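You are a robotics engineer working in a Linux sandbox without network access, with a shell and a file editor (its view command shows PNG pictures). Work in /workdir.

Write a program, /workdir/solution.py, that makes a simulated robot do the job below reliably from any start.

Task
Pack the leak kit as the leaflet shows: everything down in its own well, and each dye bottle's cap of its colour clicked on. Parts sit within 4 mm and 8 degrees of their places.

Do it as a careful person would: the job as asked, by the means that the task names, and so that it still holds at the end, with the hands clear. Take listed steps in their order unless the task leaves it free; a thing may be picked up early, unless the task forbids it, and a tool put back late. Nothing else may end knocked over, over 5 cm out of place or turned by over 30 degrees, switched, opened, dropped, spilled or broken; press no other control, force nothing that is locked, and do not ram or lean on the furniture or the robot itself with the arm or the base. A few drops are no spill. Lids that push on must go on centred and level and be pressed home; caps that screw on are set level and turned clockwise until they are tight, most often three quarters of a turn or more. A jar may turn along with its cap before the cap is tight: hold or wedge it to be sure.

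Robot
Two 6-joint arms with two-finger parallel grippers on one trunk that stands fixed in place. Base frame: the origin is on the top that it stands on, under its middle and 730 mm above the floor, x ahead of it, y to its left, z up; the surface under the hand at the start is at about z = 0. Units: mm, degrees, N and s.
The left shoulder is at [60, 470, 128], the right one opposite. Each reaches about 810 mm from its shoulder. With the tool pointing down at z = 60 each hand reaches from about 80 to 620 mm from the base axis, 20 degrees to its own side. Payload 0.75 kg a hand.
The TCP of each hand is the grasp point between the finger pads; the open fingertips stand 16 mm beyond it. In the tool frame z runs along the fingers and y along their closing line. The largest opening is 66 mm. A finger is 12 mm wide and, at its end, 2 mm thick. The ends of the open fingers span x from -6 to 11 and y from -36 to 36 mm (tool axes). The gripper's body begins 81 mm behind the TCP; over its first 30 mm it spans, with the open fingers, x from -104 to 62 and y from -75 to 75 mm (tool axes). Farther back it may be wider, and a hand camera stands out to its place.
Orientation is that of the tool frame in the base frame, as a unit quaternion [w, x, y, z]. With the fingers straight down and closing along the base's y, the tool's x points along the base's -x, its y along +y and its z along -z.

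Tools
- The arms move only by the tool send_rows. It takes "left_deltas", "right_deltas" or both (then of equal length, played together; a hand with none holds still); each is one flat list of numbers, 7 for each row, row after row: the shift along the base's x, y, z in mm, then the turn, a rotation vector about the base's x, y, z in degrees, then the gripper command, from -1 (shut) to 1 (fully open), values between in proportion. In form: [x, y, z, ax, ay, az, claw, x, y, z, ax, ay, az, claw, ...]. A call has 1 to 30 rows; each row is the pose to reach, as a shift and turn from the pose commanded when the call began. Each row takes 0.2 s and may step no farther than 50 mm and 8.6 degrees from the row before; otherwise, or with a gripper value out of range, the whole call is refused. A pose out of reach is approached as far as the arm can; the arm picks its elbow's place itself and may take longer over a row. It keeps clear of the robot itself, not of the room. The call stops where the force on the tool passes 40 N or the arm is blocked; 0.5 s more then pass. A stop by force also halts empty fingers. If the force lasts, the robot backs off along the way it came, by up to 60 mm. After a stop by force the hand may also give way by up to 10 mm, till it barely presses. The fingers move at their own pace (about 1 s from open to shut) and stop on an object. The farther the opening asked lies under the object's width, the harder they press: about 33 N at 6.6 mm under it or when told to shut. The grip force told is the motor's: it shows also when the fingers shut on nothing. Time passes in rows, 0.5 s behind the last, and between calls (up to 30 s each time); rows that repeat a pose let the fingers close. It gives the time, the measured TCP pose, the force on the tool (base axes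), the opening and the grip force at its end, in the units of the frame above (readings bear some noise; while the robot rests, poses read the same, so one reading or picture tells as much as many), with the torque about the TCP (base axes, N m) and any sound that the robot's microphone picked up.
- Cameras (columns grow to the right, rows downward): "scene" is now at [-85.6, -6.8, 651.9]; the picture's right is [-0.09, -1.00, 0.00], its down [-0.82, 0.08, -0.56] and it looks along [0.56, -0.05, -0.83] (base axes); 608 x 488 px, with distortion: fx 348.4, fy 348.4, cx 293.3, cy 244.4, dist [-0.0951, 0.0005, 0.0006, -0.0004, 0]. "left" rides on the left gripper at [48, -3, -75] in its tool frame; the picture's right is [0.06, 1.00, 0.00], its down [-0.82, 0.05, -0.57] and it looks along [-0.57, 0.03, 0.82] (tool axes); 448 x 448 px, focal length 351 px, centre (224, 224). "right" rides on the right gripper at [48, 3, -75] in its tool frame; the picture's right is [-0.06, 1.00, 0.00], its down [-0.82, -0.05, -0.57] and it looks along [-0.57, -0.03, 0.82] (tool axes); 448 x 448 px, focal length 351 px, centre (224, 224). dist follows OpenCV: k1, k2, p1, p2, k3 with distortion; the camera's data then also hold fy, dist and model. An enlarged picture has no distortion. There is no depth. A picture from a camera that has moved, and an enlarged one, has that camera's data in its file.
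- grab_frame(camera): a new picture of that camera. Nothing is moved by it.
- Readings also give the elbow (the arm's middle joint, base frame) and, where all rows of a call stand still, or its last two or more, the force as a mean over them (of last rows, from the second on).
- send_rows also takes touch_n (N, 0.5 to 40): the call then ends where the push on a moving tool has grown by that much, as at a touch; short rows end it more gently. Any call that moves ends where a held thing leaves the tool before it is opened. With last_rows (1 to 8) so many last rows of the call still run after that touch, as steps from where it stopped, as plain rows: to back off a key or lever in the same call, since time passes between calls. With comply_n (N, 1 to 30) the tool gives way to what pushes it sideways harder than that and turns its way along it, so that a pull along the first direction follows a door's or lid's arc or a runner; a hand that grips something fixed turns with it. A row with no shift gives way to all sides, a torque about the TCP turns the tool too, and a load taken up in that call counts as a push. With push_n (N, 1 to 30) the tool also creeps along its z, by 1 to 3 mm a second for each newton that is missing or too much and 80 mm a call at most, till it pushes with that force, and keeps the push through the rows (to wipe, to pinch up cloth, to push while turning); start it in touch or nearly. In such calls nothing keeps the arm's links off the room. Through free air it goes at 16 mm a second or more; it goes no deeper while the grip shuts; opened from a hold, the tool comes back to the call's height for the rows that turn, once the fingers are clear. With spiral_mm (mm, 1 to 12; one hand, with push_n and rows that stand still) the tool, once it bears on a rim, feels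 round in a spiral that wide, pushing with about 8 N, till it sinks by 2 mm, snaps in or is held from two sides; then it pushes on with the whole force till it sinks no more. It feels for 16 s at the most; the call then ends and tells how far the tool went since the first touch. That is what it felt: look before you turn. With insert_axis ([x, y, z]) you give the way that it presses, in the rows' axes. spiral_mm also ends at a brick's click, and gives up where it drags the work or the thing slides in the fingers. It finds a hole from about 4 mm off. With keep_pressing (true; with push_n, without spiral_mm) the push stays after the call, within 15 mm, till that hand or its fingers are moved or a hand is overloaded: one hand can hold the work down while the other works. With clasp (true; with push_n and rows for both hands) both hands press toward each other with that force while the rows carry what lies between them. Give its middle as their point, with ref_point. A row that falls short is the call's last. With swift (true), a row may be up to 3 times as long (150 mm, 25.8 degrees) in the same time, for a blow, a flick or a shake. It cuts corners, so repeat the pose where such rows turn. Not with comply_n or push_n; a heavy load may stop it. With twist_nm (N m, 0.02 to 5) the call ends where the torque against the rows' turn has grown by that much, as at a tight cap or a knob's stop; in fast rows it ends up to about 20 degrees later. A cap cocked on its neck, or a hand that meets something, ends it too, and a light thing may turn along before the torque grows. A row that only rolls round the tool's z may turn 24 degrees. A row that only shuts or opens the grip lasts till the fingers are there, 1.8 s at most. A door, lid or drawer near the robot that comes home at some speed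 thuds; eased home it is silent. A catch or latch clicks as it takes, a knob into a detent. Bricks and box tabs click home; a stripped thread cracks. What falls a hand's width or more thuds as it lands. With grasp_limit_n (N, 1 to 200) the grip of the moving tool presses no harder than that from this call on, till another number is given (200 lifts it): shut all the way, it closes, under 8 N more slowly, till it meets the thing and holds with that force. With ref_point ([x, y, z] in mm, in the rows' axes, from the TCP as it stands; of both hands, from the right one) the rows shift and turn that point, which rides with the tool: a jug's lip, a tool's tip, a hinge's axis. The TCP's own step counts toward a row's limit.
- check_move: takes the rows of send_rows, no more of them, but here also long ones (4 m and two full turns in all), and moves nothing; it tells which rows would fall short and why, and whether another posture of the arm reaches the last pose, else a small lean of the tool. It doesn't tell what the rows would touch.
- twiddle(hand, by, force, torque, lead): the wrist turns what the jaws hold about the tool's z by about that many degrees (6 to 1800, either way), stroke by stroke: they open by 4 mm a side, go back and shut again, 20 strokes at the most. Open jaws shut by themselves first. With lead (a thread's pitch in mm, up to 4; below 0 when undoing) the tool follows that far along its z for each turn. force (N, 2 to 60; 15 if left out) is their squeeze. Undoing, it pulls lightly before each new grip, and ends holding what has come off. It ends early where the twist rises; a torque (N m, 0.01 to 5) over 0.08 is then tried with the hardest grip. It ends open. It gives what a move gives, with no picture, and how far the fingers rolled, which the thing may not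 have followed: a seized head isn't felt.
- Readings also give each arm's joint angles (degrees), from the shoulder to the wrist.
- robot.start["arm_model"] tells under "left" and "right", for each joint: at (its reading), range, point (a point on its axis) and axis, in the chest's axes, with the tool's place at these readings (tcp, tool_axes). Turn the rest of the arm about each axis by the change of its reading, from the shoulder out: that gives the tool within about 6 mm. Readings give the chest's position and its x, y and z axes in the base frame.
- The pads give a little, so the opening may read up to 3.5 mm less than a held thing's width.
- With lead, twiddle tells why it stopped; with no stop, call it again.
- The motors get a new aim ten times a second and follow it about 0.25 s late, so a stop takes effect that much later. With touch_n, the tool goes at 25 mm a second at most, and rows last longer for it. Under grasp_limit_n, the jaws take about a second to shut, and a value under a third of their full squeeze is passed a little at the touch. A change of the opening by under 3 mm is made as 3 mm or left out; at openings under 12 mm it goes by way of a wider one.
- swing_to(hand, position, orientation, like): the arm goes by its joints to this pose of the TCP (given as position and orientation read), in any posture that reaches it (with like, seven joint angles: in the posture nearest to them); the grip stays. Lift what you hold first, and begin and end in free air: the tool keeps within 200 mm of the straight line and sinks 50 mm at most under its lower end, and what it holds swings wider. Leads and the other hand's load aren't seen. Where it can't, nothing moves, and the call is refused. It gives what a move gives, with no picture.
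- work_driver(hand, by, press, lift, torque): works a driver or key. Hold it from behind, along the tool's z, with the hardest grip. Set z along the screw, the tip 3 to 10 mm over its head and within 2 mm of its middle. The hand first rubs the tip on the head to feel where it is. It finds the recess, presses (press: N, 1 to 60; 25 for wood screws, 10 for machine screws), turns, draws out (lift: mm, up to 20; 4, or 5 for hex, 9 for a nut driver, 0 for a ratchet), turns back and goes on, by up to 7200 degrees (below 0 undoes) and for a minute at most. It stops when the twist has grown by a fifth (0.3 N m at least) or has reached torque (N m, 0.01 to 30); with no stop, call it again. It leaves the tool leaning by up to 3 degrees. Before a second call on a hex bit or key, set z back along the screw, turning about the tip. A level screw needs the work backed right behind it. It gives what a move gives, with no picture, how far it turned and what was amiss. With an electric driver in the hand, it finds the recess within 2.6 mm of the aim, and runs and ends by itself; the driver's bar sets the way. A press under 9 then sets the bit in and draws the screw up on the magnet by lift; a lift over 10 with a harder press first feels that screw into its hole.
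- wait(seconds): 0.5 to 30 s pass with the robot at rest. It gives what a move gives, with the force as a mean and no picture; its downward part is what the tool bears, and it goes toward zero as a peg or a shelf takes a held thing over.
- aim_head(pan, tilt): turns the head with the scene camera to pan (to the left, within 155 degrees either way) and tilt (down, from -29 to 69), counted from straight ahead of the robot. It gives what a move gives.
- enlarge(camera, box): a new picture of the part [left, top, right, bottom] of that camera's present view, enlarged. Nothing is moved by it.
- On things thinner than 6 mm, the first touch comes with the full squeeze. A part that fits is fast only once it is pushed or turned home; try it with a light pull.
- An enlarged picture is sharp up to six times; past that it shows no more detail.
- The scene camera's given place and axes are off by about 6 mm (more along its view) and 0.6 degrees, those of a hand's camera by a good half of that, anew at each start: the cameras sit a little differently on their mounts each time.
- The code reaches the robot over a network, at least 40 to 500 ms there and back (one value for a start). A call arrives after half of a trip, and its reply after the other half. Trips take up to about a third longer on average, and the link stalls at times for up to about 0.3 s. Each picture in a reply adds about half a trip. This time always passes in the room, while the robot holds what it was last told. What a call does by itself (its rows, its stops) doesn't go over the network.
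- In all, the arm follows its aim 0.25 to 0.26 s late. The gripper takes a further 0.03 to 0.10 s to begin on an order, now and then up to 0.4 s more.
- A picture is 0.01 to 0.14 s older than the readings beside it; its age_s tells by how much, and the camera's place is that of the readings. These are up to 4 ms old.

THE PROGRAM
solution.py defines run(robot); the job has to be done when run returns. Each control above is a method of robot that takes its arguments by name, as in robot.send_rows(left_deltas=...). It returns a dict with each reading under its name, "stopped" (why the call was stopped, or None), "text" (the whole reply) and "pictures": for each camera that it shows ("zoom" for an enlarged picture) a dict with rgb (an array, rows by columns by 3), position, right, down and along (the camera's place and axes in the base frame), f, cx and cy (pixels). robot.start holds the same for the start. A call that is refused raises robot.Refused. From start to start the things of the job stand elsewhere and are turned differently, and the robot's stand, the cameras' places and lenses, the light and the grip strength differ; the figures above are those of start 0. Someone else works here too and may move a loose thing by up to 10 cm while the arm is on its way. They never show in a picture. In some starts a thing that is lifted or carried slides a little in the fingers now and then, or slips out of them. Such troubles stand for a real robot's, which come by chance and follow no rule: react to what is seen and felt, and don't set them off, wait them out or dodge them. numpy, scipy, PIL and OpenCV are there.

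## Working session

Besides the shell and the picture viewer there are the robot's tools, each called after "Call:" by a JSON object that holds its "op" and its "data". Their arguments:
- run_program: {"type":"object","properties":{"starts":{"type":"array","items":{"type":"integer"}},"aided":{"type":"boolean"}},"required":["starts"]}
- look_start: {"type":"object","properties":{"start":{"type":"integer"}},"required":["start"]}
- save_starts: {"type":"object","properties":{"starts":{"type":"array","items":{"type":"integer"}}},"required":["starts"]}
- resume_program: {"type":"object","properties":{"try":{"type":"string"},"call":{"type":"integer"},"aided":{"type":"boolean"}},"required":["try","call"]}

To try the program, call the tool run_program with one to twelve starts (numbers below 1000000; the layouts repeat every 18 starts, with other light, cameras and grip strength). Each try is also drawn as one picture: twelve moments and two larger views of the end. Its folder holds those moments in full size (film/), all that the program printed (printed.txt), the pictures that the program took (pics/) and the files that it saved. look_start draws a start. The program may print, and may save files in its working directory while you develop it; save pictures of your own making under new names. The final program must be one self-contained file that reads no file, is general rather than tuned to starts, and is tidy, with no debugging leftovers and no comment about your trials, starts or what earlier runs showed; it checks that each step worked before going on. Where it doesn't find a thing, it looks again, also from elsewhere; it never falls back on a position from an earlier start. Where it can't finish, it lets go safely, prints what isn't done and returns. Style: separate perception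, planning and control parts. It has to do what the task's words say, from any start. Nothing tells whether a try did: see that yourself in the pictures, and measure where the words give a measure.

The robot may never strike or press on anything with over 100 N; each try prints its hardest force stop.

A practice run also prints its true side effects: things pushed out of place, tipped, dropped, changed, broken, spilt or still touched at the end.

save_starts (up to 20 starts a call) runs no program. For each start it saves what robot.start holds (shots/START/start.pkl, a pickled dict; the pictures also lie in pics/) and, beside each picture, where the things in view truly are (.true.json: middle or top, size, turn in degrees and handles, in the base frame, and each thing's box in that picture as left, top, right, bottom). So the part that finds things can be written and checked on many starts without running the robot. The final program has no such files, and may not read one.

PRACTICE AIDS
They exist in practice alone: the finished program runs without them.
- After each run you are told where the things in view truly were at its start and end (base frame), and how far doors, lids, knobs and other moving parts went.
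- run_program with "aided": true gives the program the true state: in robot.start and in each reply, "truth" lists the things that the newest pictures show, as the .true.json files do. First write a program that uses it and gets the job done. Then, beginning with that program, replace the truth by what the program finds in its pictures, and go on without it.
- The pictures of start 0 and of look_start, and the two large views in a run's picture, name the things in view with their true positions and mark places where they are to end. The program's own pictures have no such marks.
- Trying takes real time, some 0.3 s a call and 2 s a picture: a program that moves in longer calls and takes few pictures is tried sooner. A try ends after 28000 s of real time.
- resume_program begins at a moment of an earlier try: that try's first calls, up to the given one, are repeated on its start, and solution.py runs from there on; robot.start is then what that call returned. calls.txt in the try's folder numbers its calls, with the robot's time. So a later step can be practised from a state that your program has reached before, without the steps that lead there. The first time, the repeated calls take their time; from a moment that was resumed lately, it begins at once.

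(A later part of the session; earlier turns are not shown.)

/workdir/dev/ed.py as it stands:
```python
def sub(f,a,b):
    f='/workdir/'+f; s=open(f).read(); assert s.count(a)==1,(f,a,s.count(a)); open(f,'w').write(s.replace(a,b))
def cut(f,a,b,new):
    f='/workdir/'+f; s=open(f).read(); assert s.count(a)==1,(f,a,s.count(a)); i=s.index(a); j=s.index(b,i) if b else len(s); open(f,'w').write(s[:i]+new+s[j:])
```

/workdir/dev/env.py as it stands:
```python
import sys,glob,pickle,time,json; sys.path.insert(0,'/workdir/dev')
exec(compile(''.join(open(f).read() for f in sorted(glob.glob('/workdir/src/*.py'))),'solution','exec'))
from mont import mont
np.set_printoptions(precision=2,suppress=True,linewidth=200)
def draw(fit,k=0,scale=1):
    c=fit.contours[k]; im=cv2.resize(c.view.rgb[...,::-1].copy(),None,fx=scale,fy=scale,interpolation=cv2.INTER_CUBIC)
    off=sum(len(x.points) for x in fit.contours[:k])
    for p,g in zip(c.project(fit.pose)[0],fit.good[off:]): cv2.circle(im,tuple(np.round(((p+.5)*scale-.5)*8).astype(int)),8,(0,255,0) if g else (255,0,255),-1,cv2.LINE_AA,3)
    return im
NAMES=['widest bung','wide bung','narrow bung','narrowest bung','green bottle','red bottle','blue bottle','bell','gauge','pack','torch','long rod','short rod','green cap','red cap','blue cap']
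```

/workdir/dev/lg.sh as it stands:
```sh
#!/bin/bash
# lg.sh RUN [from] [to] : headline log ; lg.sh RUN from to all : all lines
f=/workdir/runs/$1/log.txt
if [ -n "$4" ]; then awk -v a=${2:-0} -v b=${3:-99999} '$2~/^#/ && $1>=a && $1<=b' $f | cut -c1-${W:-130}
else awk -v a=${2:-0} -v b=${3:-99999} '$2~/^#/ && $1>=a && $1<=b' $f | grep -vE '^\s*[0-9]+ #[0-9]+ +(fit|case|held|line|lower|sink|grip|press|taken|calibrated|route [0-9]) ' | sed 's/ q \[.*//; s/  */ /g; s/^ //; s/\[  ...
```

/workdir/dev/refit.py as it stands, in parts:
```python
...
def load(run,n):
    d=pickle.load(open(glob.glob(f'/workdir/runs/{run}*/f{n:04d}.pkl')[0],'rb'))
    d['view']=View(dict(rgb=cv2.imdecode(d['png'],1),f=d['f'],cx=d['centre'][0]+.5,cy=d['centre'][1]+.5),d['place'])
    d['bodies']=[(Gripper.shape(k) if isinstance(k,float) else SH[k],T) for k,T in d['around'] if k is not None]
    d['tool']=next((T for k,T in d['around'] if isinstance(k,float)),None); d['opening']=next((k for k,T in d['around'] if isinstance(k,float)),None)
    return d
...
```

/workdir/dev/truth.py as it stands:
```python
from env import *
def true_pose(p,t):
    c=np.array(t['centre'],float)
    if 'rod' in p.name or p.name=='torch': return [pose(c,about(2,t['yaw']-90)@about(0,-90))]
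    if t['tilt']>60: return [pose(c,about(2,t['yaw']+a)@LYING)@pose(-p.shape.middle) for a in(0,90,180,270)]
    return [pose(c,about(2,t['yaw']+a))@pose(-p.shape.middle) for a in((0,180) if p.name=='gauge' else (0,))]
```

```bash
cd /workdir; W=110 dev/lg.sh 022_start13 255 420 all | grep -vE 'case|grip|line' | sed 's/ q \[.*//; s/  */ /g; s/^ //; s/\[ /[/g' | head -60; ls dev; tail -qn1 runs/022_start*/log.txt; cat dev/t_plan.py
```

```text
262 #165 fit narrow bung d64 q0.84/262 [-0.7 0.3 0.7 -0. -0.3 -0.9]
264 #167 fit narrow bung d65 q0.80/246 [0. -0.2 0.5 -0.2 0.8 0.2]
274 #174 lower [-1.4 -0.1 0.4 0.1 0.6 0.3] 2
276 #175 taken True TRUE [-6.5 -7.6 -1. ] tilt 1 yaw -18.0
278 #177 held d66 q0.76/114 [0.1 -0.1 0.2 0.2 0.1 0. ] w 12.20 sq
278 #177 SET narrow bung final cost 0.61 tilt 29 lift 0.0
292 #180 held d68 q0.66/112 [0.1 -0. -0.1 0. -0.3 0.2] w 12.20 sq
295 #182 lower [-1.9 0.2 1.4 0.5 0.1 -0.4] 2
296 #183 sink [0.1 -2. 4. 0.1 -0.3 -0.2]
297 #184 press 6 [0.7 3.4 -7.3 1.3 -0.6 -0.3] F [5.6 -8.7 9.9]
299 #185 press 10 [0.6 2. -1.6 1.2 -1.4 -0.7] F [3. -9.4 15.7]
300 #186 press 14 [0.3 2.9 -1.6 1.7 -1.8 -0.9] F [2.5 -11.1 16.3]
301 #188 held d69 q0.70/164 [2. 0. -0.8 0.6 6.8 -0.4] w 12.00 sq
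306 #193 fit narrow bung d71 q0.65/190 [-0.7 1.2 0.3 -0.4 -1.1 0.4]
306 #193 fit narrow bung d72 q0.83/226 [-0.2 1.2 4.8 -3.9 -4.4 0.1]
306 #193 LEFT narrow bung [-0.2 1.2 4.8 -3.9 -4.4 0.1] TRUE [-7.6 -6.5 -2.7] tilt 5 yaw -90.0
314 #197 TAKE narrow bung right [430.6 -56.5 53.7] tilt 17 w 17.00
319 #200 fit narrow bung d74 q0.80/244 [-0.1 0.2 0.3 0.2 0.3 -0.2]
322 #202 fit narrow bung d76 q0.75/218 [-0.2 0.1 -0.3 -0.1 0.5 -0.3]
326 #205 lower [0.8 1.6 -0. 0.4 -0.1 -0.1] 2
328 #206 taken True TRUE [-7.4 -6.8 -2.7] tilt 5 yaw -91.0
328 #206 PRESS ON narrow bung
328 #207 held d78 q0.85/142 [-0.6 0. 1.3 0. 0.6 0.1] w 12.30 sq
330 #208 sink [1.5 1.2 3.4 -1.8 -1.7 -1. ]
331 #209 press 6 [-0.1 -0.1 -0.1 -0.1 -0. 0.1] F [0.1 0.9 6.4]
333 #210 press 10 [0.1 -1.6 -0.9 -0.8 -0.4 0.6] F [0.3 2.7 10.4]
334 #211 press 14 [-0.6 -3.1 -1.6 -1.2 -0.3 0.6] F [1.3 3.5 14.1]
340 #217 fit narrow bung d80 q0.79/222 [-0.2 -0.6 0.1 0.8 -1.7 -1.4]
340 #217 PACKED narrow bung [-0.2 -0.6 0.1 0.8 -1.7 -1.4] TRUE [-8.6 -7.7 1. ] tilt 3 yaw -92.0
340 #220 TAKE narrowest bung right [380.1 -446. 36.9] tilt 29 w 17.00
346 #223 fit narrowest bung d81 q0.95/231 [-0.7 -0.4 0.1 0.5 0.5 -0.5]
349 #225 fit narrowest bung d82 q0.95/219 [0.3 -0.1 0.1 -0. -0.1 0. ]
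354 #229 lower [0.5 -0. 0.3 -0.1 -0.4 0.1] 1
357 #230 taken True TRUE [-9.7 -6.5 -0.1] tilt 0 yaw 96.0
358 #232 held d83 q0.93/108 [0.4 -0. -0.2 0.2 0. 0.3] w 12.00 sq
358 #232 SET narrowest bung final cost 1.20 tilt 30 lift -0.0
364 #234 held d85 q0.78/104 [0.1 -0.1 -0.2 -0.1 -0.1 0.1] w 12.00 sq
367 #237 held d87 q0.84/102 [-0.1 -0.1 -0. 0.2 -0.3 0.1] w 12.00 sq
369 #238 lower [-1.8 -1.7 1.5 -1.3 0.9 0.2] 1
370 #239 sink [1. -0.6 1.6 -1.2 0.5 -0.1]
372 #240 sink [1.6 1. 7.1 -0.9 0.4 -0.4]
373 #241 press 6 [0.1 -3. -2. -1. -0.6 0.7] F [1. 2.4 7.8]
374 #242 press 10 [-0.3 -2.9 -1.9 -1.4 -1. 1. ] F [2.9 7.4 11.9]
375 #243 press 14 [-0.5 -2.4 -0.9 -1.5 -1.5 1.4] F [3.7 11.9 14.3]
377 #244 press 18 [-0. -7.1 -3.3 -2.7 -1.6 2. ] F [3.9 8.6 17.9]
378 #246 held d88 q0.34/86 [0. -0. 0.2 -0.1 1.6 -0.2] w 12.70 sq
378 #246 held d89 q0.55/103 [7.6 0.1 -0.5 1.1 -0.6 2.7] w 12.70 sq
384 #251 fit narrowest bung d91 q0.56/170 [-1.2 -3.1 0.5 0.1 0.8 -5.4]
384 #251 fit narrowest bung d92 q0.92/177 [-1.1 -2.9 2.6 16.1 -1.2 -4.7]
384 #251 LEFT narrowest bung [-1.1 -2.9 2.6 16.1 -1.2 -4.7] TRUE [-8.3 -8.4 -0.5] tilt 15 yaw 85.0
391 #255 TAKE narrowest bung left [429.3 -12.6 51.5] tilt 14 w 17.00
397 #258 fit narrowest bung d94 q0.88/190 [-0.1 0.2 0.6 -0.3 -0. -0.3]
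400 #260 fit narrowest bung d96 q0.75/171 [0.1 -0.4 0.8 -0.3 -0.3 -0.6]
408 #266 lower [1.3 -0.3 1.2 -0.1 -0.9 -0.2] 2
410 #267 taken True TRUE [-7.4 -8.2 -1.9] tilt 15 yaw 85.0
410 #267 PRESS ON narrowest bung
410 #268 held d98 q0.75/111 [0.3 0.1 0.1 -0.1 -0.1 -0. ] w 12.00 sq
412 #269 sink [2.7 0.5 5.4 9.4 3.4 -2. ]
414 #270 press 6 [-0. 1.7 -1.4 0.7 -0.4 -0.3] F [-2.3 0.6 10.7]
415 #271 press 10 [0.1 1.8 -0.9 1.1 -0.9 -0.6] F [-2.9 -2.9 11.3]
armfit.py
ba.py
base.py
caseba.py
caseba2.py
casefit.py
clear0.py
e1.py
ed.py
env.py
fake.py
fr.py
fr2.py
hooks.py
lagfit.py
lg.sh
mont.py
p1.py
p2.py
p3.py
p4.py
plot.py
refit.py
scenedata.py
shapefit.py
shapes.py
show.py
t_cal.py
t_plan.py
t_scene.py
t_tones.py
truth.py
v.py
x1.py
x2.py
1004 #746 END real 1272 cpu 39
1161 #896 END real 1491 cpu 42
1739 #1296 END real 2439 cpu 77
1081 #895 END real 1363 cpu 45
1563 #1279 END real 2027 cpu 69
1246 #854 END real 1538 cpu 59
from env import *
from truth import true_pose
class Rob: pass
def leaflet(k):
    LF={2:(193,-6,-4),4:(200,-100,-3),7:(184,85,-1.5),8:(186,-80,1.3),9:(186,-110,-2.2),13:(197,-78,11.7),14:(177,-36,1.3)}
    return LF.get(k)
def world(k):
    r=Rob(); r.start=pickle.load(open(f'/workdir/shots/{k}/start.pkl','rb'))
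    T=[t for t in json.load(open(f'/workdir/shots/{k}/pics/000_scene.true.json'))['things'] if 'leaf' not in t['name']]
    if len(T)<16: T=[t for t in pickle.load(open(f'/workdir/runs/010_start{k}/log.pkl','rb'))[1]['truth'] if 'leaf' not in t['name']]
    if len(T)<16: print(k,[t['name'] for t in T])
    W=World(); tr=dict(zip(NAMES,T)); rod=tr['long rod']['centre']; W.case=pose([rod[0]-172,rod[1]-15,42])
    pic=r.start['pictures']['scene']; K=np.array([[pic['f'],0,pic['cx']-.5],[0,pic['f'],pic['cy']-.5],[0,0,1]])
    pic=dict(pic,rgb=cv2.undistort(pic['rgb'],K,np.array(pic['dist'],float)))
    class Ov:
        fix=np.eye(4)
        def look(s,c,r): v=View(pic); v.place=s.fix@v.place; return v
    F=Finder(W,Ov()); F.find_leaflet(.7)
    for p in W.parts:
        t=tr.get(p.name,dict(centre=[W.case[0,3]+130,W.case[1,3],22],tilt=90,yaw=0)); P=true_pose(p,t)
        p.pose=P[0] if t['tilt']<60 or len(P)==1 else P[(k+len(p.name))%4]
        if len(P)!=1 or t['tilt']<60: p.pose=shifted(p.pose,max(0,W.level(p.pose[:2,3])-apply(p.pose,p.skin)[:,2].min())*Z)
    arms={h:Arm(r,h) for h in('left','right')}
    return W,arms
if __name__=='__main__':
  for k in [int(a) for a in sys.argv[1:]] or range(18):
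    W,arms=world(k); P=Planner(W,{h:Space(W,a.kin) for h,a in arms.items()}); t0=time.time(); out=[]; L=Planner(W,P.spaces,2.)
    for p in W.parts:
        s=p.name.replace('bottle','b').replace(' bung','').replace(' cap','c').replace(' rod','')+':'; worst=0
        for n in range(3):
            p.steady.add(p.present_rest()); f=P.first_move(p); rough=f is None
            if rough: f=L.first_move(p) or L.any_move(p,p.skewed_grasps()); s+="~"
            if f is None: s+='NOPICK'; worst=99; break
            h,T,g=f; G=Grasps((inverse(p.pose)@T)[None],g.widths[None],np.zeros(1))
            c=P.picks(h,p,p.pose,G)[0][0]; s+='%s%d/%.0f'%(h[0],angle_between(T[:3,2],-Z),c)
            m=L.carry(p,G,{h:np.zeros(1)})
            if not np.isfinite(m.cost): m=L.carry(p,G,{h:np.zeros(1)},True); s+='?'
            if not np.isfinite(m.cost): s+='NOPLACE'; worst=99; break
            worst=max(worst,c,m.cost); s+='-%d'%angle_between(m.tool[:3,2],-Z)
            if m.final: s+='/%.0f'%m.cost; break
            p.pose=m.target; s+='%s>'%('F' if apply(m.target,p.skin)[:,2].min()>30 else 'M')+('u>' if 'cap' in p.name and m.target[2,2]>.9 else '')
        p.pose=W.seat(p)
        if worst>7: out.append(s)
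    print(k,' '.join(out),'%.0fs'%(time.time()-t0),flush=True)
```

```bash
cd /workdir; cat dev/refit.py dev/env.py; cat dev/e1.py | head -40; python3 -c "
import scipy,pickle;print(scipy.__version__); I=pickle.load(open('tmp/I22.pkl','rb')); print(type(I),len(I)); print(list(I)[:2] if not isinstance(I,dict) else list(I.items())[:2])"; sed -n 1,40p dev/t_scene.py; cp -r src tmp/src_022
```

```text
from env import *
W=World(); SH={p.name:p.shape for p in W.parts}; SH['case']=W.case_shape; SH['leaflet']=W.leaflet_shape; SH.update(enumerate(W.fixtures)); PART={p.name:p for p in W.parts}
def load(run,n):
    d=pickle.load(open(glob.glob(f'/workdir/runs/{run}*/f{n:04d}.pkl')[0],'rb'))
    d['view']=View(dict(rgb=cv2.imdecode(d['png'],1),f=d['f'],cx=d['centre'][0]+.5,cy=d['centre'][1]+.5),d['place'])
    d['bodies']=[(Gripper.shape(k) if isinstance(k,float) else SH[k],T) for k,T in d['around'] if k is not None]
    d['tool']=next((T for k,T in d['around'] if isinstance(k,float)),None); d['opening']=next((k for k,T in d['around'] if isinstance(k,float)),None)
    return d
def every(run): return sorted(int(f[-8:-4]) for f in glob.glob(f'/workdir/runs/{run}*/f*.pkl'))
def crop(view,im,centre,mm,size=400,scale=1):
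    c=view.project(centre)*scale; h=mm*view.f/np.linalg.norm(centre-view.eye)*scale; s=size/2/h
    return cv2.warpAffine(im,np.array([[s,0,size/2-s*c[0]],[0,s,size/2-s*c[1]]]),(size,size),flags=cv2.INTER_CUBIC)
def tile(ims,cols=4):
    ims=list(ims)+[ims[0]*0]*(-len(ims)%cols); cv2.imwrite('/workdir/tmp/m.png',np.vstack([np.hstack(ims[k:k+cols]) for k in range(0,len(ims),cols)]))
def truth_of(d):
    p=PART[d['shape']]; c=apply(d['pose'],[p.shape.middle])[0]
    return min([t for t in d['truth'] if t['name'].split()[-1]==p.name.split()[-1]],key=lambda t:np.linalg.norm(t['centre']-c))
def index(*runs):
    out=[]
    for r in runs:
        for n in every(r):
            d=pickle.load(open(glob.glob(f'/workdir/runs/{r}*/f{n:04d}.pkl')[0],'rb'))
            out.append((r,n,d['shape'],d['tag'],any(isinstance(k,float) for k,T in d['around']),d['args'][2]))
    return out
import sys,glob,pickle,time,json; sys.path.insert(0,'/workdir/dev')
exec(compile(''.join(open(f).read() for f in sorted(glob.glob('/workdir/src/*.py'))),'solution','exec'))
from mont import mont
np.set_printoptions(precision=2,suppress=True,linewidth=200)
def draw(fit,k=0,scale=1):
    c=fit.contours[k]; im=cv2.resize(c.view.rgb[...,::-1].copy(),None,fx=scale,fy=scale,interpolation=cv2.INTER_CUBIC)
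    off=sum(len(x.points) for x in fit.contours[:k])
    for p,g in zip(c.project(fit.pose)[0],fit.good[off:]): cv2.circle(im,tuple(np.round(((p+.5)*scale-.5)*8).astype(int)),8,(0,255,0) if g else (255,0,255),-1,cv2.LINE_AA,3)
    return im
NAMES=['widest bung','wide bung','narrow bung','narrowest bung','green bottle','red bottle','blue bottle','bell','gauge','pack','torch','long rod','short rod','green cap','red cap','blue cap']
from ed import *
# ---- kit
cut('src/c_kit.py',"def cap(colour, its_bottle):","def kit():",'''def cap(colour, its_bottle):
    def solids(place):
        return lathe([(9.7, 2, ''), (9.7, 21.5, colour), (7.2, 24, colour)], place) + [
            Cup(9.7, -2, 0, colour, 6, -1.9, colour + ' bore', place @ spin(0, 180))]
    pinches = [pinch(13 * Z, 19.4, [0], pitches(170), [4, 6.5]), pinch(12 * Z, 24, [0], [0], [4, 6.5], 2, about(0, 90)),
               pinch(12 * Z, 24, [0], [0], [4, 6.5], 2, about(0, -90))]
    part = Part(colour + ' cap', solids(np.eye(4)), [LYING, UPRIGHT, about(0, 180)], ROUND, pinches, pose(56.1 * Z), 16, 1.8, 0, 30)
    part.bottle, part.capped, part.steady = its_bottle, Shape(its_bottle.shape.solids + solids(part.seat)), {0, 1}
    return part


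''')
sub('src/c_kit.py','''    rests: its poses on a level ground, the usual one first, and so many of them steady; spins: the turns that change
    nothing about it; seat: its pose when packed, in the frame of the case or (a cap) of its bottle; depth: how far it
    goes in there; play: how far off it still goes in; drop: how far above its seat it may be let go, which is nothing
    for a tight fit; squeeze: the grip's force; homes: where it is kept; drab: whether its colours are common ones.
''','''    rests: its poses on a level ground, so many of the first ones usual; steady: those that it may be set down in;
    spins: the turns that change nothing about it; seat: its pose when packed, in the frame of the case or (a cap) of
    its bottle; depth: how far it goes in there; play: how far off it still goes in; drop: how far above its seat it
    may be let go, which is nothing for a tight fit; squeeze: the grip's force; homes: where it is kept; drab: whether
    its colours are common ones; capped: for a cap, the shape of its bottle with it on.
''')
sub('src/c_kit.py','''squeeze, steady=1, usual=1,
                 homes=(), drab=False, winged=False, bottle=None):''','''squeeze, usual=1, homes=(),
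                 drab=False, winged=False):''')
sub('src/c_kit.py',"self.winged, self.bottle, self.tight, self.clicked = winged, bottle, not drop, False","self.winged, self.tight, self.bottle, self.capped, self.clicked = winged, not drop, None, None, False")
sub('src/c_kit.py',"self.rests[:steady], usual","{0}, usual")
sub('src/c_kit.py','''    def centre(self):
        return apply(self.pose, [self.middle])[0]
''','''    def centre(self):
        return apply(self.pose, [self.middle])[0]

    def present_rest(self):
        return int(np.argmax([((rest @ self.spins)[:, 2, :3] @ self.pose[2, :3]).max() for rest in self.rests]))
''')
cut('src/c_kit.py',"    def seated(self, part):","    def lodged(",'''    def settle(self, part):
        """Notes whether a part is packed. A cap that is clicked on is from then on one with its bottle."""
        part.packed = part.clicked if part.bottle else self.near_seat(part, 3, 2.7, 6)
1.16.1
<class 'list'> 2136
[('022_start0', 1, 'widest bung', 'widest bung', False, 2), ('022_start0', 2, 'wide bung', 'wide bung', False, 4)]
from env import *
from scenedata import SC
class Ov:
    def __init__(s,L): s.L=L; s.fix=np.eye(4)
    def view(s,x): v=View(x['pic']); v.place=s.fix@v.place; return v
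    def look(s,c,r): return s.view([x for x in s.L if x['tag']==('case' if r==330 else 'leaflet')][0])
if __name__=='__main__':
  ims=[]
  for k in [int(a) for a in sys.argv[1:]] or SC:
    L=SC[k]; W=World(); ov=Ov(L); F=Finder(W,ov); t=time.time()
    tr=dict(zip(NAMES,L[1]['truth'])); rod=tr['long rod']['centre']; C=pose([rod[0]-172,rod[1]-15,42])
    print(k,F.find_case(),difference(W.case,C),'%.1f'%(time.time()-t),F.find_leaflet(),W.leaflet[:3,3],heading(W.leaflet[:3,0]).round(1),round(Fit([ov.look(0,400)],W.leaflet_shape,W.leaflet,W.bodies(W.leaflet_shape),[5,5,1,.2,.2,2],2).quality,2),'%.1f'%(time.time()-t))
    back=C@inverse(W.case)
    S=F.surveys([ov.view(x) for x in L if x['tag']=='tile']); t1=time.time()-t
    places=grid(range(-230,234,4),range(-480,481,4)).reshape(-1,2); places=places[(np.abs(places)>FOAM.half+10).any(1)]; places=apply(W.case,np.c_[places,0*places[:,0]])[:,:2]
    l=apply(inverse(W.leaflet),np.c_[places,0*places[:,0]]); places=places[(np.abs(l[:,:2])>(100,214)).any(1)]; out=[]
    for p in W.steps[2]+W.steps[3]+W.steps[0]+W.steps[4]+W.steps[1]:
        if 'rod' in p.name or p.name=='torch':
            T=W.case@pose([172,dict(torch=-140).get(p.name,15 if 'long' in p.name else 170),-30+7+p.shape.high[0]],about(0,-90))
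            f=Fit([min((s.view for s in S),key=lambda v:np.linalg.norm(v.project(T[:3,3])-v.size/2))],p.shape,T,W.bodies(p.shape),[2,5,1.5,1,1,2],4.5); f.score=0
        else: f=F.search(p,S,places,p.rests[:2 if 'bottle' in p.name else 1])
        if f is None: out.append(p.name+' NONE'); continue
        p.pose=f.pose
        for s in S: s.add(p.shape,p.pose)
        c=apply(back@p.pose,[p.shape.middle])[0]; e=min(np.linalg.norm(c-t['centre']) for t in L[1]['truth'] if t['name'].split()[-1]==p.name.split()[-1] and (p.name.split()[-1] in('cap','bottle') or t is tr[p.name]))
        out.append('%s %.0f q%.2f s%.1f'%(p.name.replace('bottle','b').replace(' bung','').replace(' cap','c'),e,f.quality,f.score)+('!!!' if e>5 else ''))
        if e>5: u=f.contours[0].view.project(p.centre()).astype(int); ims.append(draw(f,0,3)[max(0,u[1]*3-150):u[1]*3+110,max(0,u[0]*3-170):u[0]*3+170])
        elif f.quality>.65: out.pop()
    print('  ',' | '.join(out),'t %.1f %.1f'%(t1,time.time()-t),flush=True)
  if ims: mont(ims,'/workdir/tmp/m.png',5)
```

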